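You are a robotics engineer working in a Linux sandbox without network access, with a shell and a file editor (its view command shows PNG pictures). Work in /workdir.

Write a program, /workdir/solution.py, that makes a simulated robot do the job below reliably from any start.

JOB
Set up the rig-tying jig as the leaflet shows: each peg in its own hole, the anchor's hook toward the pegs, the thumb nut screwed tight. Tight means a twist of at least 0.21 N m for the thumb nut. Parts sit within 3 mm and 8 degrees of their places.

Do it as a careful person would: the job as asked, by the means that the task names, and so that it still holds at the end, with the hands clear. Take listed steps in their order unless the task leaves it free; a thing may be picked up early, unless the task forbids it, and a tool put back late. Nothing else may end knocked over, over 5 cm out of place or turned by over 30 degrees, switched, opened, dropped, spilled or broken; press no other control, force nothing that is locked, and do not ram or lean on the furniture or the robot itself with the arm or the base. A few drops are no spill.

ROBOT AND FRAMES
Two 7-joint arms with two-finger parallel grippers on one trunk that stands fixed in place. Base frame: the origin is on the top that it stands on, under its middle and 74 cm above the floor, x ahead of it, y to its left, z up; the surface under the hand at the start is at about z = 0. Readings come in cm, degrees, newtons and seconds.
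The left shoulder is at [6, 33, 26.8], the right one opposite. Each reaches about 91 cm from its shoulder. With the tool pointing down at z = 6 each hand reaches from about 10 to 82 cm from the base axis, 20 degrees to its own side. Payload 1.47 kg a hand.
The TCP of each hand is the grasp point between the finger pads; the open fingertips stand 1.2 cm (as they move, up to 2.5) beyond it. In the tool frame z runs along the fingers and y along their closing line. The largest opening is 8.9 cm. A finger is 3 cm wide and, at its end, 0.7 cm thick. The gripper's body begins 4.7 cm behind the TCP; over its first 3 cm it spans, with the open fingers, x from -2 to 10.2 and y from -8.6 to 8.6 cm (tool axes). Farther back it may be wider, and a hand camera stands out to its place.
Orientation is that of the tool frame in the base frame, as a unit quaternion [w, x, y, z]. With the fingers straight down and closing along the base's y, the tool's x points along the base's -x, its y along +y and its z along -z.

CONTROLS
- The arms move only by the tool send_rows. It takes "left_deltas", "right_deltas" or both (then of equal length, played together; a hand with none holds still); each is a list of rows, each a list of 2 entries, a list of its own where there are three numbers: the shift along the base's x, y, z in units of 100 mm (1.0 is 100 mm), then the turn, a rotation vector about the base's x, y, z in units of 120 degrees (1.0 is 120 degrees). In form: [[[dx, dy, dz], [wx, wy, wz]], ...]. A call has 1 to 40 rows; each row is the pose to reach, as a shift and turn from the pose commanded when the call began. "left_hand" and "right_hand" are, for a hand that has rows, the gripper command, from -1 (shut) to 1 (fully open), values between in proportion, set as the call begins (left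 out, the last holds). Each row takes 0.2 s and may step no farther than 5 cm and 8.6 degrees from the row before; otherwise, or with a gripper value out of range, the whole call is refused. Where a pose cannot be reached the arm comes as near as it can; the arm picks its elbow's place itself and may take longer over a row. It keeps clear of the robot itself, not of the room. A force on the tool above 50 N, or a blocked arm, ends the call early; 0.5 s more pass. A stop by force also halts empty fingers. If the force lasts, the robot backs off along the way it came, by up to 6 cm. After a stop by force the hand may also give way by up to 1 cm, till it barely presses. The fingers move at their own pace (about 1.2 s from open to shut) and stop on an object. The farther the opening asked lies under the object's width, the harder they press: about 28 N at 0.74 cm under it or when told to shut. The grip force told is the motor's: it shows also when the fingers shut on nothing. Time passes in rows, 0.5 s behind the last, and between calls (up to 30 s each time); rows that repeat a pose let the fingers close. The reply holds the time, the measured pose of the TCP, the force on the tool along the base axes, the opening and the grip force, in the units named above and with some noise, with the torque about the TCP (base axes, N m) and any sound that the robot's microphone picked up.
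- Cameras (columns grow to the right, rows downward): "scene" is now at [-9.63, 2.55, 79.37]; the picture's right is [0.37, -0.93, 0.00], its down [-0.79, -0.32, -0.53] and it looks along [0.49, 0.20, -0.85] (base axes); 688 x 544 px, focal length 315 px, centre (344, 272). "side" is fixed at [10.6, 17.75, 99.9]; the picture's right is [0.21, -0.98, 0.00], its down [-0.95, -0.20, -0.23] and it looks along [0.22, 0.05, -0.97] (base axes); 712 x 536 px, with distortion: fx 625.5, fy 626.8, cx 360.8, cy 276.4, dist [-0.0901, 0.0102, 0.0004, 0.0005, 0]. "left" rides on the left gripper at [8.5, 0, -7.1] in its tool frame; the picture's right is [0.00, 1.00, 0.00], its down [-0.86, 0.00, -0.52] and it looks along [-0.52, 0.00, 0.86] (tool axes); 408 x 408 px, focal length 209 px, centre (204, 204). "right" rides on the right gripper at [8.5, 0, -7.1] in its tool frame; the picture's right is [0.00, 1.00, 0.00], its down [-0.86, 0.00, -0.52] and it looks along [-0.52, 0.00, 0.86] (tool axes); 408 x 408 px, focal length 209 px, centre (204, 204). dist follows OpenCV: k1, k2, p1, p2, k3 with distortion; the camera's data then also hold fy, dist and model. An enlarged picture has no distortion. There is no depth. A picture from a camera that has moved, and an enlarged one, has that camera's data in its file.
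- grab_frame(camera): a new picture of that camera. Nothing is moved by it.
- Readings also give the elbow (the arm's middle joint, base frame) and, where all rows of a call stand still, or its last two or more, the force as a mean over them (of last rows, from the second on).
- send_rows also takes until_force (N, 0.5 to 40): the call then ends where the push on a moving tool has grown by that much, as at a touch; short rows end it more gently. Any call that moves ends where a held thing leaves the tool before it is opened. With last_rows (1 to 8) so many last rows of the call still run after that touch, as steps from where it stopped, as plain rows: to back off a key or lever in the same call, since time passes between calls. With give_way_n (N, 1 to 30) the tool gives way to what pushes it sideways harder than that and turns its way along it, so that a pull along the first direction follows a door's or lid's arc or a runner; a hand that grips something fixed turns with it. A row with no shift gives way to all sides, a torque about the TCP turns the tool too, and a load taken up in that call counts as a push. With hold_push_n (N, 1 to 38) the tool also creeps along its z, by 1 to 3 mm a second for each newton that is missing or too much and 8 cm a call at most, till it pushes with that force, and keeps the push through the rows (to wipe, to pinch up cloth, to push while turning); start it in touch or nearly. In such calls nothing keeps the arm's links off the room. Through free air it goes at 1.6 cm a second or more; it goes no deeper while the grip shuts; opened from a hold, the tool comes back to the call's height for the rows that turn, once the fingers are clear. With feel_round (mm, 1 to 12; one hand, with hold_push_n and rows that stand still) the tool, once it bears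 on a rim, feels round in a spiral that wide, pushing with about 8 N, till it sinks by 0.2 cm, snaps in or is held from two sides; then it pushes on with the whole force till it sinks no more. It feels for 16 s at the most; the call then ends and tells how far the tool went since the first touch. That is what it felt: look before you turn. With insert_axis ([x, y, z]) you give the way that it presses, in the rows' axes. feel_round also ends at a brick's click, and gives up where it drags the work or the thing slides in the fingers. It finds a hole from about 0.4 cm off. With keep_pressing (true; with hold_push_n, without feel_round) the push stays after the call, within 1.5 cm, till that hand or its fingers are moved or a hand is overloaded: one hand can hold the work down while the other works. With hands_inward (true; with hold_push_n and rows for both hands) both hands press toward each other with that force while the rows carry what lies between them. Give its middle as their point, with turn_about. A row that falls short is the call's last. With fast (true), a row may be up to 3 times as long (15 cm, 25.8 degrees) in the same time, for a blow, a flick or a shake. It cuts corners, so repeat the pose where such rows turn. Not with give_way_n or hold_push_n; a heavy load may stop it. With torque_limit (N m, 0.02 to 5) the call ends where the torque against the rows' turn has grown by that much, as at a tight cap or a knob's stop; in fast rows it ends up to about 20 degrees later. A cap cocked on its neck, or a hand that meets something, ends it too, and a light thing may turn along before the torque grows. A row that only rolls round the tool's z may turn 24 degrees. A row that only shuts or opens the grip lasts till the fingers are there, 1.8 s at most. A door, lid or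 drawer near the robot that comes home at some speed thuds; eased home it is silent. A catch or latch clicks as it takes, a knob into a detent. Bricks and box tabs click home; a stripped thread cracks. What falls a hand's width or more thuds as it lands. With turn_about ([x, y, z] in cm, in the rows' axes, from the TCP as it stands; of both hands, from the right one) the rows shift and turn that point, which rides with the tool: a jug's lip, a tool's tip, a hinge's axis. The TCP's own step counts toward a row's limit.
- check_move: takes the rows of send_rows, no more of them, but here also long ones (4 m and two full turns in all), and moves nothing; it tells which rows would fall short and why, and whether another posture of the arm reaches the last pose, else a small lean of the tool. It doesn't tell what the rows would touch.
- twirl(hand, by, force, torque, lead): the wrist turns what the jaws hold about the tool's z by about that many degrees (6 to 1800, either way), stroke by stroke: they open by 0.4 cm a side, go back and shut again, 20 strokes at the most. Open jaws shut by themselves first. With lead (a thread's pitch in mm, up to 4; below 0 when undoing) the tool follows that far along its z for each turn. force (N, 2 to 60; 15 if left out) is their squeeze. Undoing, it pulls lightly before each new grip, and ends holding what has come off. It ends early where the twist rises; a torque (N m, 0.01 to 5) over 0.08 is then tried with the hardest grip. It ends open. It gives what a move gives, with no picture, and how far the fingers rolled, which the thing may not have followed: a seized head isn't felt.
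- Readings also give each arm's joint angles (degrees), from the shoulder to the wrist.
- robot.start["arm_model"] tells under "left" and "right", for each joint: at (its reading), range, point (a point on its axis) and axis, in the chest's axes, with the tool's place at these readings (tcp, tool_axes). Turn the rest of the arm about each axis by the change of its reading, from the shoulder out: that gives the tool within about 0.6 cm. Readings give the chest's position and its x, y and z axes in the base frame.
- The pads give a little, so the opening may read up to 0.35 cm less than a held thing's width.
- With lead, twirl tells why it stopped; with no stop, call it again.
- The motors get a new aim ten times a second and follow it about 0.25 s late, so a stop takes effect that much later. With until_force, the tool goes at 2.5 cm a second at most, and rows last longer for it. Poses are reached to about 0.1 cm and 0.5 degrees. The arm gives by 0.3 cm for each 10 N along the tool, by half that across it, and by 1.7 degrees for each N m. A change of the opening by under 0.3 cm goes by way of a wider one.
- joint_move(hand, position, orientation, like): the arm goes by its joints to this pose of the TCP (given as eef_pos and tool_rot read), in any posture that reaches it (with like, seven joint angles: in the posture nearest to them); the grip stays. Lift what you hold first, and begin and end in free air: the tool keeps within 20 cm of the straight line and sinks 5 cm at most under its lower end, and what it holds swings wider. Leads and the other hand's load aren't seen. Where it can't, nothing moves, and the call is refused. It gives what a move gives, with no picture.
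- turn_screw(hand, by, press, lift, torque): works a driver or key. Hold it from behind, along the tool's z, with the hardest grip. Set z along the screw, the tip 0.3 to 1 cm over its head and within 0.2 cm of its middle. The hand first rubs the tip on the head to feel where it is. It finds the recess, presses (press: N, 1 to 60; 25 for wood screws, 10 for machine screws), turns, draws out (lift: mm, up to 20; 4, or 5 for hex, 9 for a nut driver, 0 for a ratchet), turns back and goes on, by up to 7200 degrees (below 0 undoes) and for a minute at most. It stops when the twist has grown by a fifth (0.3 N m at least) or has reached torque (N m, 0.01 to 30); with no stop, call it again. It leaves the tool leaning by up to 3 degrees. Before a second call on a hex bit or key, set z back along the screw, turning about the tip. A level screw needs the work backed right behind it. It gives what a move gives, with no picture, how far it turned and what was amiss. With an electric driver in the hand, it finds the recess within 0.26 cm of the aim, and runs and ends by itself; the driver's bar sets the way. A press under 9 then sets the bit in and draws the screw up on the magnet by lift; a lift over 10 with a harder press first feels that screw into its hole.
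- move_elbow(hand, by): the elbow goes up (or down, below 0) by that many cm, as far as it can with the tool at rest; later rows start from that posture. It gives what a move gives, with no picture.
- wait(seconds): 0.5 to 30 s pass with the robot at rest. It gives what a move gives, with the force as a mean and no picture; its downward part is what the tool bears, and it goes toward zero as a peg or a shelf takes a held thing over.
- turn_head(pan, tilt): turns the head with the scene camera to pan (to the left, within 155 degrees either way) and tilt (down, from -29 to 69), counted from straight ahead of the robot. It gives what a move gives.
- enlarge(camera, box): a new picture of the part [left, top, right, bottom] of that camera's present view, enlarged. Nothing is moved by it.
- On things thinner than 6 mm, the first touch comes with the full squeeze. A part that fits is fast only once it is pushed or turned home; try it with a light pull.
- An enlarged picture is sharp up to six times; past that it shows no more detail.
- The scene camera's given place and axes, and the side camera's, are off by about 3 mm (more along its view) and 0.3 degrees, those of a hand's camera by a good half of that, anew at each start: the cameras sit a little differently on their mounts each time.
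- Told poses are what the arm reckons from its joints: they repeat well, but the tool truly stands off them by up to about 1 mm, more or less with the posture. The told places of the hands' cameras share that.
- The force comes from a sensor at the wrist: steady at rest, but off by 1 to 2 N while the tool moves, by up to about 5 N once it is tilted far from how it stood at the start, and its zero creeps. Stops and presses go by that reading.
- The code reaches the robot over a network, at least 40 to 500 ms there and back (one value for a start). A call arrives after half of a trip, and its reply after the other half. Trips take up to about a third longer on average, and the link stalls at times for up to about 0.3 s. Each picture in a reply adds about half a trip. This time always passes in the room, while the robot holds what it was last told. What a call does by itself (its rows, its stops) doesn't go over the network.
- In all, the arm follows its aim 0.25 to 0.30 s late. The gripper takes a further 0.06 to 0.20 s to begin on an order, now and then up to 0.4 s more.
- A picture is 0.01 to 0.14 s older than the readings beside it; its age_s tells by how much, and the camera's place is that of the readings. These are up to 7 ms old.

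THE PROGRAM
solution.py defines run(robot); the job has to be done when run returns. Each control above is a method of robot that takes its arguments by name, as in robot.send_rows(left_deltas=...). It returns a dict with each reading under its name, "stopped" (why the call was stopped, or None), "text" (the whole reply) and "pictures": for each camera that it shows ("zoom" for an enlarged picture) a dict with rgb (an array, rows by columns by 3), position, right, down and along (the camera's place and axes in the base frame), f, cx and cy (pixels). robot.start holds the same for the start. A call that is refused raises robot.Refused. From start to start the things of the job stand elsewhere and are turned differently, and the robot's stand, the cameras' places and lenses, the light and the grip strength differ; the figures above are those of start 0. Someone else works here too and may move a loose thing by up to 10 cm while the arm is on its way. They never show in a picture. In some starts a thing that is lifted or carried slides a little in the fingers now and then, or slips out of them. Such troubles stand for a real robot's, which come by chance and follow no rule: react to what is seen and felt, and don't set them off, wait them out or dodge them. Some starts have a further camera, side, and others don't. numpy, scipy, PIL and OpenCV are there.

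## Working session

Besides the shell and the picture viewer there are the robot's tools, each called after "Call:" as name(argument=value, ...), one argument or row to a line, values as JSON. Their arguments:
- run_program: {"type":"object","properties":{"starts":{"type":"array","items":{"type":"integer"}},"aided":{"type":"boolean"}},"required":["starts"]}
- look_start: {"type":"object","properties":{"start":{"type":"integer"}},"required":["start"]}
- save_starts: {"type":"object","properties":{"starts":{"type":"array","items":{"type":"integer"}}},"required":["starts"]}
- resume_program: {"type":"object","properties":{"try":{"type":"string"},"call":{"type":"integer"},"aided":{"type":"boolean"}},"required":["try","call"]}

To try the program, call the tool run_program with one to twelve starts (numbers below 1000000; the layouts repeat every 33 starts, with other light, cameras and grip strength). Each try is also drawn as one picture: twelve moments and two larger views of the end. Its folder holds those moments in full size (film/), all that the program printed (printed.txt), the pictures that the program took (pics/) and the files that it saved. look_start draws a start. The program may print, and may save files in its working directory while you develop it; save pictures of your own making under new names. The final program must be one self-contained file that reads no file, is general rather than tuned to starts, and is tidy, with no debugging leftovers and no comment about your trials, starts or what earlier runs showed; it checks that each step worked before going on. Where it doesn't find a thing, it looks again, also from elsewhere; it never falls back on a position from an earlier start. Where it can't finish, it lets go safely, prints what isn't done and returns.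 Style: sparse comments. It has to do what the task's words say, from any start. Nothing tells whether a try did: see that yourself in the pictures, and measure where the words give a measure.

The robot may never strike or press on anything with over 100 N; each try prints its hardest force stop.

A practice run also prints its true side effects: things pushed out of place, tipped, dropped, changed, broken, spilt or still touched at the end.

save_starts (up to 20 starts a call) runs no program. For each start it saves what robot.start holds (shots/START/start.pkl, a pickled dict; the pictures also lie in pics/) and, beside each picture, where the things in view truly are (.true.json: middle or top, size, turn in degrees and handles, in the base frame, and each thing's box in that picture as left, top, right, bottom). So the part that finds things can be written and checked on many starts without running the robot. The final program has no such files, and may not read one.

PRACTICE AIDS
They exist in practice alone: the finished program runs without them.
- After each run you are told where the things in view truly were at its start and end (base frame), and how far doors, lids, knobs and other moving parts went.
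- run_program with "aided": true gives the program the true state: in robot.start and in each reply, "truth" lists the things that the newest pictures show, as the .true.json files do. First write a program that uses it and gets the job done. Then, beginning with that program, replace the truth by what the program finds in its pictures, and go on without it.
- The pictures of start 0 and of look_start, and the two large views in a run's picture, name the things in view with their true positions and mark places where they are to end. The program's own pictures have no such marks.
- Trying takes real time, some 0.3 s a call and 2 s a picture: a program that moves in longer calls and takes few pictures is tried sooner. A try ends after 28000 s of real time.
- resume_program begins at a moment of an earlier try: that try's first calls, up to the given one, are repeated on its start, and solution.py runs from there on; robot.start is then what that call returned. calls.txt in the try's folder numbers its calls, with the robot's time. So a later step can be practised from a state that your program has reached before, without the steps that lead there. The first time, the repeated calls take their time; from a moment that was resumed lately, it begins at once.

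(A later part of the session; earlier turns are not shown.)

```bash
cd /workdir && cat src/e_see.py
```

```text
# ---------------------------------------------------------------- pictures

FAINT = 0.025
# Each paint's hue, the spread of that hue and its least saturation.
PAINTS = {"red": (0, 14, 0.45), "yellow": (51, 11, 0.55), "blue": (222, 22, 0.4), "brass": (47, 16, 0.56),
          "green": (152, 25, 0.35), "mat": (145, 45, 0.17)}
PLATE_WHITE = np.array([1.01, 1.0, 0.955])
# How a camera sits on its mount, the gains that take out its colour cast, and where it sees the jig.
UNCALIBRATED = SimpleNamespace(mount=np.eye(4), gains=np.ones(3), jig=None)


def ramp(values, low, high):
    return np.clip((values - low) / (high - low), 0, 1)


def blur(image, sigma):
    return cv2.GaussianBlur(image, (0, 0), sigma)


def sample(image, pixels):
    pixels = pixels.astype(np.float32)
    return cv2.remap(image, pixels[..., 0], pixels[..., 1], cv2.INTER_LINEAR, borderMode=cv2.BORDER_REPLICATE)


def paint_map(rgb, paint):
    """How much each pixel looks like this paint, from 0 to 1."""
    hue, rich, bright = cv2.split(cv2.cvtColor(rgb.astype(np.float32) / 255, cv2.COLOR_RGB2HSV))
    if paint == "black":
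        return ramp(bright, 0.42, 0.3) * ramp(rich * bright, 0.1, 0.06)
    if paint in ("steel", "white"):
        return ramp(bright, 0.22, 0.32) * ramp(rich, 0.26, 0.17)
    middle, spread, least = PAINTS[paint]
    if paint == "brass":
        least = least - 0.4 * ramp(rgb[..., :2].min(-1) / 255, 0.88, 0.98)  # it pales in glare
    shade = ramp(np.abs(wrap(hue - middle)), spread + 6, spread - 2)
    return shade * ramp(rich, least - 0.05, least + 0.08) * ramp(bright, 0.08, 0.16)


class View:
    """A picture with its camera's pose (x to the right, y down, z ahead)."""

    def __init__(self, rgb, pose, focal, centre, calibration):
        self.rgb, self.pose, self.focal, self.centre = rgb, pose, focal, np.array(centre, float)
        self.calibration, self.valid = calibration, np.ones(rgb.shape[:2], np.uint8)
        self.size = np.array(rgb.shape[1::-1])

    @classmethod
    def of(cls, picture, calibration=UNCALIBRATED):
        pose = frame(picture["position"], picture["along"], picture["right"]) @ calibration.mount
        return cls(picture["rgb"], pose, picture["f"], (picture["cx"] - 0.5, picture["cy"] - 0.5), calibration)

    def remounted(self, mount):
        view = copy.copy(self)
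        view.pose = self.pose @ mount
        return view

    @property
    def eye(self):
        return self.pose[:3, 3]

    @property
    def lens(self):
        return np.array([[self.focal, 0, self.centre[0]], [0, self.focal, self.centre[1]], [0, 0, 1]])

    @cached_property
    def slopes(self):
        """The colours' slopes along the rows and the columns, as shares of the brightness around."""
        image = blur(self.rgb.astype(np.float32), 0.7)
        light = blur(image.max(-1), 5)[..., None] + 25
        return [cv2.Sobel(image, -1, *order) / (8 * light) for order in ((1, 0), (0, 1))]

    def pixels(self, points):
        local = (points - self.eye) @ self.pose[:3, :3]
        return self.centre + self.focal * local[..., :2] / np.maximum(local[..., 2:], 0.01)

    def scale(self, points):
        """Pixels to a cm at these points."""
        return self.focal / np.maximum((points - self.eye) @ self.pose[:3, 2], 0.01)

    def shows(self, pixels):
        at = np.clip(np.round(pixels), 0, self.size - 1).astype(int)
        return (np.abs(at - pixels) < 1).all(-1) & (self.valid[at[..., 1], at[..., 0]] > 0)

    def rays(self, pixels):
        flat = (pixels - self.centre) / self.focal
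        return flat @ self.pose[:3, :2].T + self.pose[:3, 2]

    def on_level(self, pixels, z):
        rays = self.rays(pixels)
        return self.eye + rays * ((z - self.eye[2]) / np.minimum(rays[..., 2], -1e-3))[..., None]

    def around(self, point, reach, scale):
        """The view straight at a point, at so many pixels to a cm."""
        half = int(reach * scale)
        pose = frame(self.eye, point - self.eye, self.pose[:3, 0])
        focal = scale * np.linalg.norm(point - self.eye)
        near = View(np.zeros((2 * half + 1,) * 2), pose, focal, (half, half), self.calibration)
        warp = near.lens @ pose[:3, :3].T @ self.pose[:3, :3] @ inverse(self.lens)
        shrink = self.scale(point) / scale
        low, high = np.clip(self.pixels(point) + np.c_[[-1, 1]] * (2 * half * shrink + 9), 0, self.size).astype(int)
        if (high - low).min() < 2:
            raise Trouble("that place is out of the picture")
        part = np.s_[low[1]:high[1], low[0]:high[0]]
        warp = warp @ [[1, 0, low[0]], [0, 1, low[1]], [0, 0, 1]]
        rgb = blur(self.rgb[part], 0.4 * shrink) if shrink > 1.3 else self.rgb[part]
        near.rgb = cv2.warpPerspective(rgb, warp, tuple(near.size), borderMode=cv2.BORDER_REPLICATE)
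        near.valid = cv2.warpPerspective(self.valid[part], warp, tuple(near.size), flags=cv2.INTER_NEAREST)
        return near

    def standing_out(self, paint, scale):
        """Where a paint shows more than it does in the surroundings; steel can't be told from the white plate."""
        shown = paint_map(np.minimum(self.rgb * np.float32(self.calibration.gains), 255), paint) * self.valid
        small = cv2.resize(shown, None, fx=2 / scale, fy=2 / scale, interpolation=cv2.INTER_AREA)
        around = cv2.resize(blur(small, 6), tuple(self.size)) * (paint != "green")
        return np.where(self.plate(), 0.45 * shown, shown - around) if paint == "steel" else shown - around

    def plate(self):
        """Which pixels lie on the jig's plate."""
        mask = np.zeros(self.size[::-1], np.uint8)
        if self.calibration.jig is not None:
            rim = carry(self.calibration.jig, JIG.edge)
            rim = rim[(rim - self.eye) @ self.pose[:3, 2] > 1]
            if len(rim):
                cv2.fillConvexPoly(mask, cv2.convexHull(self.pixels(rim).astype(np.int32)), 1)
        return mask > 0

    def edges_near(self, pixels, normals, reach):
        """For each pixel, how far along its normal the likeliest edge lies, and how clear that is."""
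        steps = np.arange(-np.ceil(reach) - 0.5, np.ceil(reach) + 1, 0.5)
        along_x, along_y = (sample(slope, pixels[:, None] + steps[:, None] * normals[:, None]) for slope in self.slopes)
        nx, ny = normals.T[..., None, None]
        across = np.linalg.norm(along_x * nx + along_y * ny, axis=-1)
        strength = np.maximum(across - np.linalg.norm(along_x * ny - along_y * nx, axis=-1), 0)[:, 1:-1]
        before, at, after = across[:, :-2], across[:, 1:-1], across[:, 2:]
        clear = (at >= before) * (at > after) * strength ** 2 / (strength ** 2 + FAINT ** 2 / 3)
        offsets = steps[1:-1] + 0.25 * np.clip((after - before) / np.maximum(2 * at - before - after, 1e-9), -1, 1)
        merit = clear * (1 + np.minimum(3 * strength, 0.6)) * np.exp(-(offsets / reach) ** 2)
        best = np.arange(len(pixels)), merit.argmax(1)
        return offsets[best], clear[best]


# ---------------------------------------------------------------- fitting shapes to pictures

def solve(residuals, size):
    """One Gauss-Newton step."""
    now = residuals(np.zeros(size))
    slopes = np.column_stack([(residuals(1e-5 * step) - now) / 1e-5 for step in np.eye(size)])
    return -np.linalg.lstsq(slopes, now, rcond=None)[0]


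def match(view, shape, pose, reach, cover=()):
    """Pairs a shape's visible edge points with the picture's edges within reach (cm)."""
    points, pixels, normals, length = shape.outline(pose, view, cover)
    shown = length > 0.02
    if shown.sum() < 8:
        raise Trouble("too little is in view")
    points, pixels, normals, length = points[shown], pixels[shown], normals[shown], length[shown]
    scale = view.scale(carry(pose, points))
    reach = max(reach * np.median(scale), 1.2)
    offsets, clear = view.edges_near(pixels, normals, reach)
    trust = clear / (1 + (2 * offsets / reach) ** 2) ** 2
    weight = np.sqrt(trust * length / max(length.sum() / 14, 1)) / (0.025 * scale + 0.3)
    on_edge = clear * np.exp(-(offsets / (0.05 * scale + 0.6)) ** 2)
    return SimpleNamespace(points=points, normals=normals, found=pixels + offsets[:, None] * normals, weight=weight,
                           share=on_edge @ length / length.sum(), length=length.sum())


def misses(view, pose, pairs):
    return np.sum((view.pixels(carry(pose, pairs.points)) - pairs.found) * pairs.normals, -1) * pairs.weight


def fit(view, shape, pose, belief, cover=(), reaches=(0.3, 0.22, 0.15, 0.1, 0.08)):
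    """Draws a shape onto the picture's edges; belief(pose) gives further residuals."""
    for reach in reaches:
        pairs, about = match(view, shape, pose, reach, cover), pose[:3, 3]

        def residuals(step):
            trial = nudge(pose, step, about)
            return np.append(misses(view, trial, pairs), belief(trial))

        pose = nudge(pose, solve(residuals, 6), about)
    return pose


def staying(pose, point, axes, spread):
    """The belief that a pose is near this one: spread holds cm along the axes, then degrees about them."""
    def belief(trial):
        return np.append((carry(trial, point) - carry(pose, point)) @ axes, turn_between(pose, trial) @ axes) / spread
    return belief


def slide_over(view, kind, poses, point, reach, cover=()):
    """Slides the part over the picture in each of the poses; gives each one's best score and its middle's pixel."""
    scale = 8
    slack = int(reach * scale)
    spread = np.linalg.norm(np.cross(carry(poses, kind.middle) - point, unit(point - view.eye)), axis=-1).max()
    near = view.around(point, kind.radius * 1.15 + spread + reach + 0.3, scale)
    gx, gy = near.slopes
    power = np.sum(gx * gx + gy * gy, -1) + FAINT ** 2
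    maps = [np.sum(gx * gx - gy * gy, -1) / power * near.valid, np.sum(2 * gx * gy, -1) / power * near.valid]
    _, pixels, normals, length = kind.outline(poses, near, cover)
    terms = [(pixels, length * (normals[..., 0] ** 2 - normals[..., 1] ** 2)), (pixels, length * 2 * normals.prod(-1))]
    for paint in kind.faces:
        maps.append(near.standing_out(paint, scale) - 0.4)
        terms.append(kind.patches(paint, poses, near, cover))
    side, width = 2 * slack + 1, near.size[0] - 2 * slack
    scores = -0.3 * length.sum(-1, keepdims=True)
    for image, (pixels, weights) in zip(maps, terms):
        which, spot = np.nonzero(weights)
        at = np.clip(np.round(pixels[which, spot]).astype(int) - slack, 0, width - 1)
        cells, cell = np.unique(at @ [1, width], return_inverse=True)
        stencils = csr_matrix((weights[which, spot].astype(np.float32), (which, cell)), (len(poses), len(cells)))
        windows = sliding_window_view(image.astype(np.float32), (side, side))[np.divmod(cells, width)]
        scores = scores + stencils @ windows.reshape(len(cells), side ** 2)
    steps = np.column_stack(np.divmod(scores.argmax(1), side)[::-1]) - slack
    return scores.max(1), view.pixels(near.eye + near.rays(near.pixels(carry(poses, kind.middle)) + steps))


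def judge(near, kind, pose, cover=()):
    """How well a part in this pose explains the picture: a score, and the shares of its edges and paint that show."""
    pairs = match(near, kind, pose, 0.1, cover)
    scale = near.scale(carry(pose, kind.middle))
    shown = total = 0.0
    for paint in kind.faces:
        pixels, area = kind.patches(paint, pose, near, cover)
        shown, total = shown + sample(near.standing_out(paint, scale), pixels[None])[0] @ area, total + area.sum()
    return SimpleNamespace(kind=kind, pose=pose, score=(pairs.share - 0.3) * pairs.length + shown - 0.4 * total,
                           edges=pairs.share, paint=shown / max(total, 0.1), close=False, seat=None)


def close_up(view, kind, point):
    return view.around(point, kind.radius + 2.5, min(view.scale(point), 30))


def likeness(kind, a, b):
    """The angle between poses, leaving out the turns that the part doesn't show."""
    if kind.round:
        angle = angle_between(a[..., :3, 2], b[:3, 2])
        return np.minimum(angle, 180 - angle) if kind.reversible else angle
    traces = [np.sum(a[..., :3, :3] * (b @ twin)[:3, :3], (-1, -2)) for twin in kind.twins]
    return np.degrees(np.arccos(np.clip((np.max(traces, 0) - 1) / 2, -1, 1)))


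def best_few(kind, poses, scores, count, spacing):
    chosen, scores = [], scores.copy()
    while len(chosen) < count and scores.max() > -np.inf:
        chosen.append(scores.argmax())
        scores[likeness(kind, poses, poses[chosen[-1]]) < spacing] = -np.inf
    return chosen


def rested(view, kind, turns, pixels, level):
    """The part in these attitudes, lying on a level with its middle seen at these pixels."""
    poses = turns.copy()
    poses[:, :3, 3] = -poses[:, :3, :3] @ kind.middle
    poses[:, :3, 3] += view.on_level(pixels, level - kind.lowest(poses))
    return poses


def lying(kind, pose, level, freedom):
    """The belief that a part lies on a level, tilted from this pose by no more than about freedom."""
    still = staying(pose, kind.middle, np.eye(3), [2, 2, 9, freedom, freedom, 30])
    return lambda trial: np.append(still(trial), (kind.lowest(trial) - level) / 0.03)


def identify(view, bench, kind, pixel, reach, cover, believed=()):
    """The likeliest way for a part of this kind to lie near a pixel; the believed poses are among those tried."""
    ground = view.on_level(pixel, kind.height / 2 + bench.height(view.on_level(pixel, 2.0)))
    ring = ground + np.vstack([turn(Z, np.arange(0, 360, 30))[:, :3, 0] * r for r in (0, 1.5, kind.radius + 0.7)])
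    levels = np.unique(bench.height(ring))
    yaws = turn(Z, np.arange(0, 360, 10))
    turns = np.vstack([yaws[:1 if kind.round and abs(rest[2, 2]) > 0.9 else None] @ rest for rest in kind.rests])
    level = bench.height(ground)
    scores, pixels = slide_over(view, kind, rested(view, kind, turns, pixel, level), ground, reach, cover)
    few = best_few(kind, turns, scores, 4, 25) + [likeness(kind, turns, pose).argmin() for pose in believed]
    trials = [(turns[i], pixels[i], z, 0.4) for i in few for z in levels]
    leans = np.array([turn(axis, angle) for axis in yaws[::3, :3, 0] for angle in (12, 25)])
    leaning = np.vstack([leans @ turns[i] for i in few[:3]])
    poses = rested(view, kind, leaning, np.repeat(pixels[few[:3]], len(leans), 0), levels[0])
    scores, pixels = slide_over(view, kind, poses, carry(poses[0], kind.middle), 0.6, cover)
    trials += [(leaning[i], pixels[i], z, 8.0) for i in best_few(kind, leaning, scores, 2, 25) for z in levels[:2]]
    near, supports, found = close_up(view, kind, carry(poses[0], kind.middle)), bench.supports(), []
    for attitude, pixel, level, freedom in trials:
        pose = rested(view, kind, attitude[None], pixel, level)[0]
        if bench.height(carry(pose, kind.middle)) > level + 0.1 and freedom < 1:
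            continue
        try:
            pose = fit(near, kind, pose, lying(kind, pose, level, freedom), cover)
            if freedom > 1 and kind.lean(pose) < 7:
                continue
            found.append(judge(near, kind, pose, cover))
        except Trouble:
            continue
        rim, middle = carry(pose, kind.edge), carry(pose, kind.middle)
        buried = -min(distance(solid, rim).min() for solid in supports)
        afloat = level - bench.height(middle + np.vstack([np.eye(3), -np.eye(3)]) * 0.25).max()
        doubt = max(buried - 0.2, 0) + (afloat > 0.1) * 0.3 + (freedom > 1) * (0.08 if len(levels) > 1 else 0.25)
        found[-1].score -= doubt * abs(found[-1].score)
    if not found:
        raise Trouble("too little is in view")
    return max(found, key=lambda sighting: sighting.score)


def plausible(sighting):
    paint, score = (0.1, 2.5) if sighting.seat else (0.35, 3)
    return sighting.edges > 0.5 and sighting.paint > paint and sighting.score > score


def in_hand(view, kind, tool, grip, cover, lifted):
    """How a part sits in the fingers: at its former height until it is lifted, then perhaps slid down or swung."""
    pose, middle = tool @ grip, carry(tool @ grip, kind.middle)
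    near, pads, closing = close_up(view, kind, middle), carry(tool, 1.8 * Z), tool[:3, 1]
    depth = unit(middle - view.eye) if lifted else Z
    axes = frame(0 * Z, depth, np.cross(closing, depth))[:3, :3]
    sinking = -axes[2, 0]

    def fitted(believed, spread, step=0.0):
        belief = staying(believed, carry(inverse(believed), pads), axes, spread)
        seen = judge(near, kind, fit(near, kind, shift(*axes[:, 0] * step) @ believed, belief, cover), cover)
        seen.merit = seen.edges - 0.015 * np.linalg.norm(belief(seen.pose)) ** 2 - apart(believed, pose)[1] / 500
        # One picture hardly shows depth: a shift across the view is put down to sliding downward.
        shown = (carry(seen.pose @ inverse(believed), pads) - pads) @ axes[:, 0]
        seen.pose = shift(*-depth * depth[2] * shown * sinking / (sinking ** 2 + 0.05)) @ seen.pose
        return seen

    if lifted:
        found = [fitted(pose, [0.5, 0.05, 0.05, 0.4, 0.5, 0.4], sinking * step) for step in (0, 0.4, 0.8, 1.2, -0.4)]
    else:
        found = [fitted(pose, [0.3, 0.2, 0.02, 1.5, 0.7, 1.5], step) for step in (0, 0.3, -0.3)]
    seen = max(found, key=lambda sighting: sighting.merit)
    if seen.edges > 0.55:
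        return seen
    slides = np.outer(np.arange(0, 2.9 if lifted else 0.1, 0.35), closing * closing[2] - Z)
    poses = np.vstack([shift(*slide) @ turn(closing, np.arange(-60, 61, 6), pads) @ pose for slide in slides])
    scores, _ = slide_over(view, kind, poses, middle, 0.3, cover)
    found = [fitted(poses[i], [0.3, 0.15, 0.1, 3, 6, 3]) for i in best_few(kind, poses, scores, 16, 5)]
    slipped = max(found, key=lambda sighting: sighting.merit)
    return slipped if slipped.merit > seen.merit + 0.07 and slipped.score > max(seen.score, 3) else seen


def glimpse_jig(view):
    """The jig's rough pose: a white plate on a green board, in the picture laid flat."""
    cell, low = 0.5, np.array([-10.0, -75])
    grid = np.stack(np.meshgrid(np.arange(180), np.arange(300)), -1) * cell + low
    pixels = view.pixels(np.dstack([grid, np.full(grid.shape[:2], PLATE_TOP)]))
    rgb = sample(view.rgb, pixels) * view.shows(pixels)[..., None]
    white, green = paint_map(rgb, "white"), paint_map(rgb, "mat")
    patch = np.stack(np.meshgrid(*[np.arange(-84, 85) * cell] * 2, [0.0]), -1)[:, :, 0]
    best = (-np.inf, None)
    for yaw in range(0, 360, 3):
        local = patch @ turn(Z, yaw)[:3, :3]
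        plate, board, rack = (distance(solid, local + Z * solid.pose[2, 3]) < 0 for solid in (PLATE, BOARD, RACK))
        mat = board & ~plate & ~rack
        score = (cv2.filter2D(white - green, -1, plate / plate.sum(), borderType=cv2.BORDER_CONSTANT)
                 + cv2.filter2D(green, -1, mat / mat.sum(), borderType=cv2.BORDER_CONSTANT))
        if score.max() > best[0]:
            best = score.max(), shift(*grid.reshape(-1, 2)[score.argmax()]) @ turn(Z, yaw)
    if best[0] < 1.0:
        raise Trouble("the jig was not found")
    return best[1]


def fit_jig(view, jig, reach, yaws=(0,), cover=(), spread=(3, 3, 0.5, 0.4, 0.4, 5)):
    """The jig's pose as this view has it, and the share of its edges that were found."""
    poses = jig @ turn(Z, np.array(yaws, float))
    scores, pixels = slide_over(view, JIG, poses, carry(jig, JIG.middle), reach, cover)
    best = scores.argmax()
    pose = shift(*(view.on_level(pixels[best], JIG.middle[2]) - carry(jig, JIG.middle))) @ poses[best]
    pose = fit(view, JIG, pose, staying(jig, JIG.middle, np.eye(3), spread), cover)
    return pose, match(view, JIG, pose, 0.1, cover).share


def calibrate(views, covers, jig, camera_spread, jig_spread):
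    """A camera's calibration from views of the jig."""
    mount = np.eye(4)
    seen = [fit_jig(view, jig, 1.5, np.arange(-2, 2.1, 0.5), cover) for view, cover in zip(views, covers)]
    if min(share for _, share in seen) < 0.4:
        raise Trouble("the jig does not show clearly")
    pairs = [match(view, JIG, pose, 0.12, cover) for view, cover, (pose, _) in zip(views, covers, seen)]
    beliefs = staying(mount, 0 * Z, np.eye(3), camera_spread), staying(jig, JIG.middle, np.eye(3), jig_spread)
    for _ in range(3):
        def residuals(step):
            trial_mount, trial_jig = nudge(mount, step[:6], 0 * Z), nudge(jig, step[6:], jig[:3, 3])
            off = [misses(view.remounted(trial_mount), trial_jig, pair) for view, pair in zip(views, pairs)]
            return np.concatenate(off + [beliefs[0](trial_mount), beliefs[1](trial_jig)])

        step = solve(residuals, 12)
        mount, jig = nudge(mount, step[:6], 0 * Z), nudge(jig, step[6:], jig[:3, 3])
        pairs = [match(view.remounted(mount), JIG, jig, 0.12, cover) for view, cover in zip(views, covers)]
    spots = carry(jig, [(x, y, PLATE_TOP) for x in range(-16, 17) for y in (-5, -4, 4, 5)])
    white = np.vstack([sample(view.rgb, pixels[None])[0, view.shows(pixels)]
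                       for view in views for pixels in [view.pixels(spots)]]) + 1.0
    gains = PLATE_WHITE / np.median(white / white[:, 1:2], 0)
    return SimpleNamespace(mount=mount, gains=gains / gains.min(), jig=frame(jig[:3, 3] * [1, 1, 0], Z, jig[:3, 0]))


def quads(grey):
    """The four-sided outlines in a picture, their corners in clockwise order."""
    slope = np.hypot(*np.gradient(np.log(grey + 10)))
    masks = [cv2.morphologyEx(np.uint8(grey < limit), cv2.MORPH_OPEN, np.ones((7, 7))) for limit in range(60, 250, 6)]
    for mask in masks + [np.uint8(slope > limit) for limit in (0.05, 0.035, 0.025, 0.015)]:
        for contour in map(cv2.convexHull, cv2.findContours(mask, cv2.RETR_LIST, cv2.CHAIN_APPROX_SIMPLE)[0]):
            quad = cv2.approxPolyDP(contour, 0.02 * cv2.arcLength(contour, True), True)[:, 0].astype(np.float32)
            if len(quad) == 4 and cv2.contourArea(quad) > 2500:
                yield quad if cv2.contourArea(quad, oriented=True) > 0 else quad[::-1]


def read_drawing(rgb, quad):
    """The holes and colours of the pegs, if these corners frame the drawing of the jig from above."""
    warp = cv2.getPerspectiveTransform(np.float32([[-1, 1], [1, 1], [1, -1], [-1, -1]] * PLATE.half[:2]), quad)
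    spots = np.array([xy for xy in itertools.product(np.arange(-1.3, 1.31, 0.1), repeat=2) if np.hypot(*xy) < 1.3])
    places = HOLES + [(SPINDLE_X, 1.9)]
    colours = sample(rgb, cv2.perspectiveTransform(np.array(places)[:, None] + spots, warp)) + 1.0
    tints = np.float32(colours / np.median(colours[:-1].reshape(-1, 3), 0))
    hue, rich, bright = cv2.split(cv2.cvtColor(tints, cv2.COLOR_RGB2HSV))
    coloured = rich * bright > 0.12
    pegs = []
    for hole, hues, painted, dark in zip(HOLES, hue, coloured, bright < 0.8):
        shares = {colour: np.mean(painted & (np.abs(wrap(hues - PAINTS[colour][0])) < 24)) for colour in PEGS}
        if max(shares.values()) > 0.1:
            pegs.append((hole, max(shares, key=shares.get)))
        elif painted.mean() > 0.04 or not 0.03 < dark.mean() < 0.4:
            return None
    spool = np.mean(coloured[-1] & (np.abs(wrap(hue[-1] - PAINTS["green"][0])) < 30))
    return tuple(pegs) if spool > 0.05 else None


def read_plan(view):
    """Which colour of peg the leaflet shows in which hole; empty if its drawing isn't in view."""
    rgb = blur(view.rgb.astype(np.float32), 0.9)
    readings = [read_drawing(rgb, np.roll(quad, first, 0)) for quad in quads(rgb.mean(-1)) for first in range(4)]
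    votes = Counter(filter(None, readings))
    return dict(max(votes, key=votes.get, default=()))


def seeds(view, bench, paint, scale=6):
    """Pixels where a paint stands out, the clearest first."""
    shrink = min(scale / np.median(view.scale(view.on_level(view.size * [[0.5, 0.5]], 2.0))), 1)
    cue = view.standing_out(paint, scale / shrink) * (~view.plate() if paint == "steel" else 1)
    cue = blur(cv2.resize(cue, None, fx=shrink, fy=shrink, interpolation=cv2.INTER_AREA), 0.45 * scale)
    least = {"brass": 0.07, "black": 0.45}.get(paint, 0.3)
    peaks = (cue == cv2.dilate(cue, np.ones((2 * scale + 1,) * 2))) & (cue > least)
    pixels = (np.argwhere(peaks)[np.argsort(-cue[peaks]), ::-1] + 0.5) / shrink - 0.5
    return pixels[bench.within(view.on_level(pixels, 2.0))]


def rings(view, bench, cover):
    """Pixels on the plate where the disc's outline shows best."""
    points = carry(bench.jig, [(x, y, PLATE_TOP) for x in range(-15, 16, 6) for y in (-3, 3)])
    found = [slide_over(view, DISC, shift(*point)[None], point, 3.5, cover)
             for point in points[view.shows(view.pixels(points))]]
    return [pixels[0] for scores, pixels in found if scores[0] > 2]
```

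```bash
cd /workdir && cat src/g_eyes.py
```

```text
# ---------------------------------------------------------------- looking

SURE = 6.5


def blocked(points, eye, group, margin):
    """Which points have one of the balls between them and the eye."""
    way = (eye - points)[:, None]
    offset = group[:, :3] - points[:, None]
    share = np.clip(np.sum(offset * way, -1) / np.sum(way * way, -1), 0, 1)
    miss = np.linalg.norm(offset - share[..., None] * way, axis=-1) - group[:, 3]
    return ((miss < margin) & (np.linalg.norm(group[:, :3] - eye, axis=1) > 14)).any(1)


class Eyes:
    """Takes pictures and keeps the bench up to date with them."""

    def __init__(self, rig, bench):
        self.rig, self.bench = rig, bench
        self.full = {camera: View.of(rig.now["pictures"][camera]) for camera in ("scene", *HANDS)}
        self.lens = {hand: inverse(rig.pose(hand)) @ self.full[hand].pose for hand in HANDS}
        self.calibrations = {camera: UNCALIBRATED for camera in self.full}
        self.phantoms = []

    def camera(self, hand, tool):
        view = copy.copy(self.full[hand])
        view.pose = tool @ self.lens[hand]
        return view

    def zoom(self, camera, corner, size):
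        corner = np.clip(corner, 0, self.full[camera].size - size)
        reply = self.rig.call("enlarge", camera=camera, box=[int(edge) for edge in (*corner, *(corner + size))])
        return View.of(reply["pictures"]["zoom"], self.calibrations[camera])

    def look(self, hand, point, reach):
        """An enlarged picture from the hand of what lies within reach of a point."""
        view = self.camera(hand, self.rig.pose(hand))
        half = int(np.clip(1.1 * reach * view.scale(point), view.size.min() / 12, view.size.min() / 2))
        return self.zoom(hand, view.pixels(point).astype(int) - half, 2 * half)

    def mosaic(self, points, times=5):
        """Enlarged pictures from the head of the region round these points, joined into one."""
        full, calibration = self.full["scene"], self.calibrations["scene"]
        pixels = full.pixels(points)
        low, high = np.maximum(pixels.min(0), 0).astype(int), np.minimum(pixels.max(0), full.size).astype(int)
        size, tile = tuple((high - low) * times), full.size // times
        whole = View(np.zeros((*size[::-1], 3), np.uint8), full.pose @ calibration.mount, full.focal * times,
                     (full.centre + 0.5 - low) * times - 0.5, calibration)
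        whole.valid[:] = 0
        hull = cv2.convexHull(pixels.astype(np.float32))
        for corner in itertools.product(*map(range, low, high, tile - 2)):
            if cv2.intersectConvexConvex(hull, np.float32(corner + tile * [[0, 0], [1, 0], [1, 1], [0, 1]]))[0] > 60:
                piece = self.zoom("scene", np.array(corner) - 1, tile)
                warp = whole.lens @ inverse(piece.lens)
                there = cv2.warpPerspective(piece.valid, warp, size, flags=cv2.INTER_NEAREST) > 0
                whole.rgb[there] = cv2.warpPerspective(piece.rgb, warp, size, borderMode=cv2.BORDER_REPLICATE)[there]
                whole.valid[there] = 1
        return whole

    def region(self, xs, ys, zs):
        return carry(self.bench.jig, list(itertools.product(xs, ys, zs)))

    def fingers(self, hand):
        opening = self.rig.opening(hand)
        solids = [box((3.3, 1.5, 6), (0, side * (opening / 2 + 0.78), finger_tip(opening) - 2.97)) for side in (1, -1)]
        return moved(solids + [box((5.8, 12, 4), (0, 0, -6.6))], self.rig.pose(hand))

    def find_jig(self):
        for pan, tilt in ((0, 60), (35, 55), (-35, 55), (0, 45)):
            self.rig.call("turn_head", pan=pan, tilt=tilt)
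            self.rig.call("wait", seconds=0.5)
            self.full["scene"] = View.of(self.rig.call("grab_frame", camera="scene")["pictures"]["scene"])
            try:
                self.bench.jig = glimpse_jig(self.full["scene"])
                view = self.mosaic(self.region((-21, 21), (-9, 9), (2, 5)), 3)
                seen = [fit_jig(view, self.bench.jig @ turn(Z, yaw), 2.5, np.arange(-4, 4.1, 0.5)) for yaw in (0, 180)]
            except Trouble:
                continue
            pose, share = max(seen, key=lambda fitted: fitted[1])
            if share > 0.55:
                self.bench.jig = frame(pose[:3, 3] * [1, 1, 0], Z, pose[:3, 0])
                return view
        raise Trouble("the jig was not found")

    def calibrate_hand(self, hand):
        """Looks at the jig from three sides, turning only the wrist."""
        rig, ways = self.rig, []
        for x, yaw in itertools.product((-6, 0, 6), range(0, 360, 15)):
            tool = self.bench.jig @ shift(x, 0, 14) @ turn(Z, yaw) @ DOWN
            way = rig.roomy_posture(hand, tool, EASY * [1, 1, 1, 1, 1, 1, 0] - [0, 0, 0, 0, 0, 0, 120])
            if way and way.joints[6] < -100:
                ways.append((way.cost + abs(x) / 30, tool, way.joints))
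        if not ways:
            raise Trouble(f"the {hand} hand does not reach over the jig")
        _, tool, joints = min(ways, key=lambda way: way[0])
        sense = np.sign(rig.arms[hand].axis[6] @ rig.arms[hand].tool[:3, 2])
        views, covers = [], []
        for roll in (0, 120, 240):
            if not rig.go(hand, tool @ turn(Z, sense * roll), joints + [0, 0, 0, 0, 0, 0, roll]):
                raise Trouble(f"the {hand} hand does not get over the jig")
            rig.set_opening(hand, FULL_OPENING)
            views.append(self.look(hand, tool[:3, 3] - 11 * Z, 9))
            covers.append(self.fingers(hand))
        self.calibrations[hand] = calibrate(views, covers, self.bench.jig, [0.2] * 6, [1, 1, 0.02, 0.1, 0.1, 2])
        mean = np.mean([known.jig for known in self.calibrations.values() if known is not UNCALIBRATED], 0)
        self.bench.jig = frame(mean[:3, 3], Z, mean[:3, 0])

    def jig_for(self, hand):
        """The jig's pose as this arm reckons it."""
        return self.bench.jig if self.calibrations[hand] is UNCALIBRATED else self.calibrations[hand].jig

    def calibrate_head(self, view):
        self.calibrations["scene"] = calibrate([view], [()], self.bench.jig, [0.35] * 6, [0.02] * 3 + [0.05] * 3)

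    def viewpoint(self, point, distance_to, cells, leans, yaws):
        """The hand and pose from which most of the cells round a point are seen."""
        rig, options = self.rig, []
        for hand, yaw, lean in itertools.product(HANDS, yaws, leans):
            tool = turn(Z, yaw) @ DOWN @ turn(Y, lean)
            lens = tool @ self.lens[hand]
            tool[:3, 3] = point - distance_to * unit(lens[:3, :3] @ [0, -0.28, 1]) - lens[:3, 3]
            tool = rig.hover(hand, tool)
            way = rig.roomy_posture(hand, tool, EASY if rig.is_parked(hand) else rig.joints(hand))
            if way and solid_gap(carry_balls(tool, HAND_BALLS), self.bench.room()) > 1.5:
                view = self.camera(hand, tool)
                body = np.vstack([MAST, rig.parked[other_hand(hand)], *rig.arms[hand].body(way.joints)[:7]])
                seen = (np.abs(view.pixels(cells) / view.size - [0.5, 0.35]) < 0.24).all(1)
                seen &= ~blocked(cells, view.eye, body, 1.0)
                merit = np.log(seen.sum() + 0.1) - 0.15 * way.cost - 0.3 * rig.is_parked(hand)
                options.append(SimpleNamespace(merit=merit, hand=hand, tool=tool, joints=way.joints, seen=seen))
        return max(options, key=lambda option: option.merit, default=None)

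    def visit(self, point, distance_to, cells=None, leans=(20, 0, -15), yaws=range(0, 360, 30)):
        """Brings an open hand to where its camera sees a point."""
        for _ in range(4):
            viewpoint = self.viewpoint(point, distance_to, point[None] if cells is None else cells, leans, yaws)
            if viewpoint and self.rig.go(viewpoint.hand, viewpoint.tool, viewpoint.joints):
                self.rig.set_opening(viewpoint.hand, FULL_OPENING)
                return viewpoint
            distance_to, leans = distance_to + 3, (20, 0, -15, -30)
        raise Trouble("no hand gets to where it would see that place")

    def wide_look(self, hand):
        size = self.full[hand].size
        return self.zoom(hand, (size * [0.2, 0.05]).astype(int), (size * 0.6).astype(int))

    def read_leaflet(self):
        plan = read_plan(self.mosaic(self.region((-2, 25), (22, 30), (0, 12))))
        plan = plan or read_plan(self.mosaic(self.region((-35, 35), (20, 42), (0, 28))))
        for point in self.region((12, 0, -12), [26], [5]):
            with suppress(Trouble):
                facing = [heading(self.bench.jig[:3, 1])]
                plan = plan or read_plan(self.wide_look(self.visit(point, 26, leans=(-25,), yaws=facing).hand))
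        if not plan:
            raise Trouble("the leaflet could not be read")
        return plan

    def spot(self, view, cover=()):
        """Adds the loose parts that a view shows to those known, as many of each kind as are needed."""
        bench, body = self.bench, self.rig.body()
        found = list(bench.loose)

        @cache
        def cues(paint):
            pixels = seeds(view, bench, paint)
            return pixels[~blocked(view.on_level(pixels, 2.0), view.eye, body, -0.7)][:14]

        for kind in {seat.kind: None for seat in bench.seats if not seat.filled}:
            pixels = [pixel for paint in kind.faces if paint not in ("green", "white") for pixel in cues(paint)]
            for pixel in pixels + (rings(view, bench, cover) if kind is DISC else []):
                known = [where(part) for part in found if part.kind is kind and part.edges > 0.7 and part.paint > 0.6]
                if all(np.linalg.norm(view.pixels(at) - pixel) > kind.radius * view.scale(at) for at in known):
                    with suppress(Trouble):
                        found.append(identify(view, bench, kind, pixel, 2.2, cover))
        bench.loose, fixed = [], bench.fitted() + [SimpleNamespace(kind=Shape([SPINDLE]), pose=bench.jig)]
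        for part in sorted(filter(plausible, found), key=lambda part: -part.score):
            doubted = sum(kind is part.kind and np.linalg.norm(at - where(part)) < 2 for kind, at in self.phantoms)
            clear = not any(overlap(part, other) for other in bench.loose + ([] if part.seat else fixed))
            if clear and bench.missing(part.kind) > 0 and doubted < 1 + (part.score > SURE):
                bench.loose.append(part)

    def search(self, kinds):
        """Looks from the head, and with a hand where needed, ever more widely till none of these kinds is missing."""
        rig, bench, head = self.rig, self.bench, self.full["scene"]
        rig.park_both()
        cells = self.region(np.arange(-60, 61, 3), np.arange(-36, 40, 3), [1.5])
        cells = cells[bench.within(cells) & (np.linalg.norm(cells[:, None] - rig.body()[:, :3], axis=-1).min(1) > 8)]
        blind = blocked(cells, head.eye, rig.body(), 1.5) | ~head.shows(head.pixels(cells))
        off_board = np.maximum(distance(moved([BOARD], bench.jig)[0], cells) - 4, 0)
        likely = np.exp(-off_board / 3)
        bench.loose = [part for part in bench.loose if blocked(where(part)[None], head.eye, rig.body(), 1.5)[0]]
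        self.spot(self.mosaic(self.region((-50, 50), (-27, 22), (0, 4))))
        self.explore(kinds, cells, likely * blind * (off_board < 9), SURE)
        for xs, ys in (((44, 64), (-38, 42)), ((-64, -44), (-38, 42)), ((-46, 46), (-38, -24)), ((-46, 46), (20, 42))):
            if any(bench.missing(kind) > 0 for kind in kinds):
                rig.park_both()
                self.spot(self.mosaic(self.region(xs, ys, (0, 4))))
        self.explore(kinds, cells, np.where(off_board < 14, likely, 0.01 * blind), 0.0)

    def explore(self, kinds, cells, odds, least):
        """Looks at cells with a hand, the likeliest first, till parts of these kinds are found with this score."""
        while odds.any() and any(self.bench.missing(kind, least) > 0 for kind in kinds):
            cells, odds = cells[odds > 0], odds[odds > 0]
            point = cells[(np.exp(-np.sum((cells[:, None] - cells) ** 2, -1) / 120) @ odds).argmax()]
            odds = odds * (np.linalg.norm(cells - point, axis=1) > 4)
            with suppress(Trouble):
                viewpoint = self.visit(point, 28, cells)
                odds = odds * ~viewpoint.seen
                self.spot(self.wide_look(viewpoint.hand), self.fingers(viewpoint.hand))

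    def refresh(self, hand, part):
        """Looks closely at a loose part; where it has gone, looks round for it."""
        kind, before = part.kind, where(part)
        cover = self.fingers(hand)
        if part.seat:
            seen = self.check_seat(hand, part.seat)
        else:
            view = self.look(hand, before, kind.radius + 2)
            seen = identify(view, self.bench, kind, view.pixels(before), 1.5, cover, [part.pose])
        if plausible(seen) or (seen.edges > 0.6 and np.linalg.norm(where(seen) - before) < 0.4):
            vars(part).update(vars(seen), pose=kind.nearest(seen.pose, part.pose), close=True)
            return
        self.doubt(part)
        self.spot(self.look(hand, before, 13), cover)
        raise Trouble(f"the {kind.name} is not where it was")

    def doubt(self, part):
        self.bench.forget(part)
        self.phantoms.append((part.kind, where(part)))

    def jig_here(self, hand, point, cover):
        """The jig's pose near a point as the hand's camera has it; the plate has a little play between its cleats."""
        jig, view = self.jig_for(hand), self.look(hand, point, 8)
        cover = cover + [solid for part in self.bench.fitted() for solid in moved(part.kind.solids, part.pose)]
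        belief = staying(jig, carry(inverse(jig), point), np.eye(3), [0.15, 0.15, 0.08, 0.05, 0.05, 0.3])
        poses = [fit(view, JIG, shift(*step) @ jig, belief, cover) for step in 0.25 * np.array([0 * X, X, -X, Y, -Y])]
        merits = [match(view, JIG, pose, 0.1, cover).share - 0.03 * np.linalg.norm(belief(pose)) for pose in poses]
        return poses[np.argmax(merits)] if max(merits) > 0.45 else jig

    def check_seat(self, hand, seat):
        """Sees whether a seat's part sits in it, and if not, how it stands there."""
        kind, cover, pose = seat.kind, self.fingers(hand), self.bench.jig @ seat.pose
        jig = self.jig_here(hand, pose[:3, 3], cover + moved(kind.solids, pose))
        pose, cover, found = jig @ seat.pose, cover + moved([PLATE], jig), []
        near = close_up(self.look(hand, carry(pose, kind.middle), kind.radius + 2.5), kind, carry(pose, kind.middle))
        yaws = [0] if kind.round else range(0, 360 // len(kind.twins), 90)
        for lift, yaw in itertools.product(np.arange(0, seat.entry - seat.pose[2, 3] + 0.3, 0.45), yaws):
            start = pose @ shift(z=lift) @ turn(Z, yaw)
            upright = staying(start, 0 * Z, np.eye(3), [0.08, 0.08, 0.3, 1, 1, 3])
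            found.append(judge(near, kind, fit(near, kind, start, upright, cover), cover))
            found[-1].score -= 0.1 * abs(found[-1].score) * bool(lift or yaw)
        seen = max(found, key=lambda sighting: sighting.score)
        seen.seat = seat
        seen.home = plausible(seen) and seen.pose[2, 3] < pose[2, 3] + 0.3 and likeness(kind, seen.pose, pose) < 7
        return seen

    def review(self, seat, hand=None):
        """Checks a seat, from where a hand is or from nearby; what seems amiss is looked at from other sides."""
        point, yaws = carry(self.bench.jig @ seat.pose, seat.kind.middle), np.arange(0, 360, 30)
        for _ in range(3):
            hand = hand or self.visit(point, 18, leans=(-12,), yaws=yaws).hand
            seen = self.check_seat(hand, seat)
            if seen.home:
                break
            hand, yaws = None, yaws[np.abs(wrap(yaws + 90 - heading(self.rig.pose(hand)[:3, 1]))) > 50]
        return seen


def overlap(part, other):
    return min(distance(solid, carry(part.pose, part.kind.edge[::3] * 0.7 + part.kind.middle * 0.3)).min()
               for solid in moved(other.kind.solids, other.pose)) < 0
```

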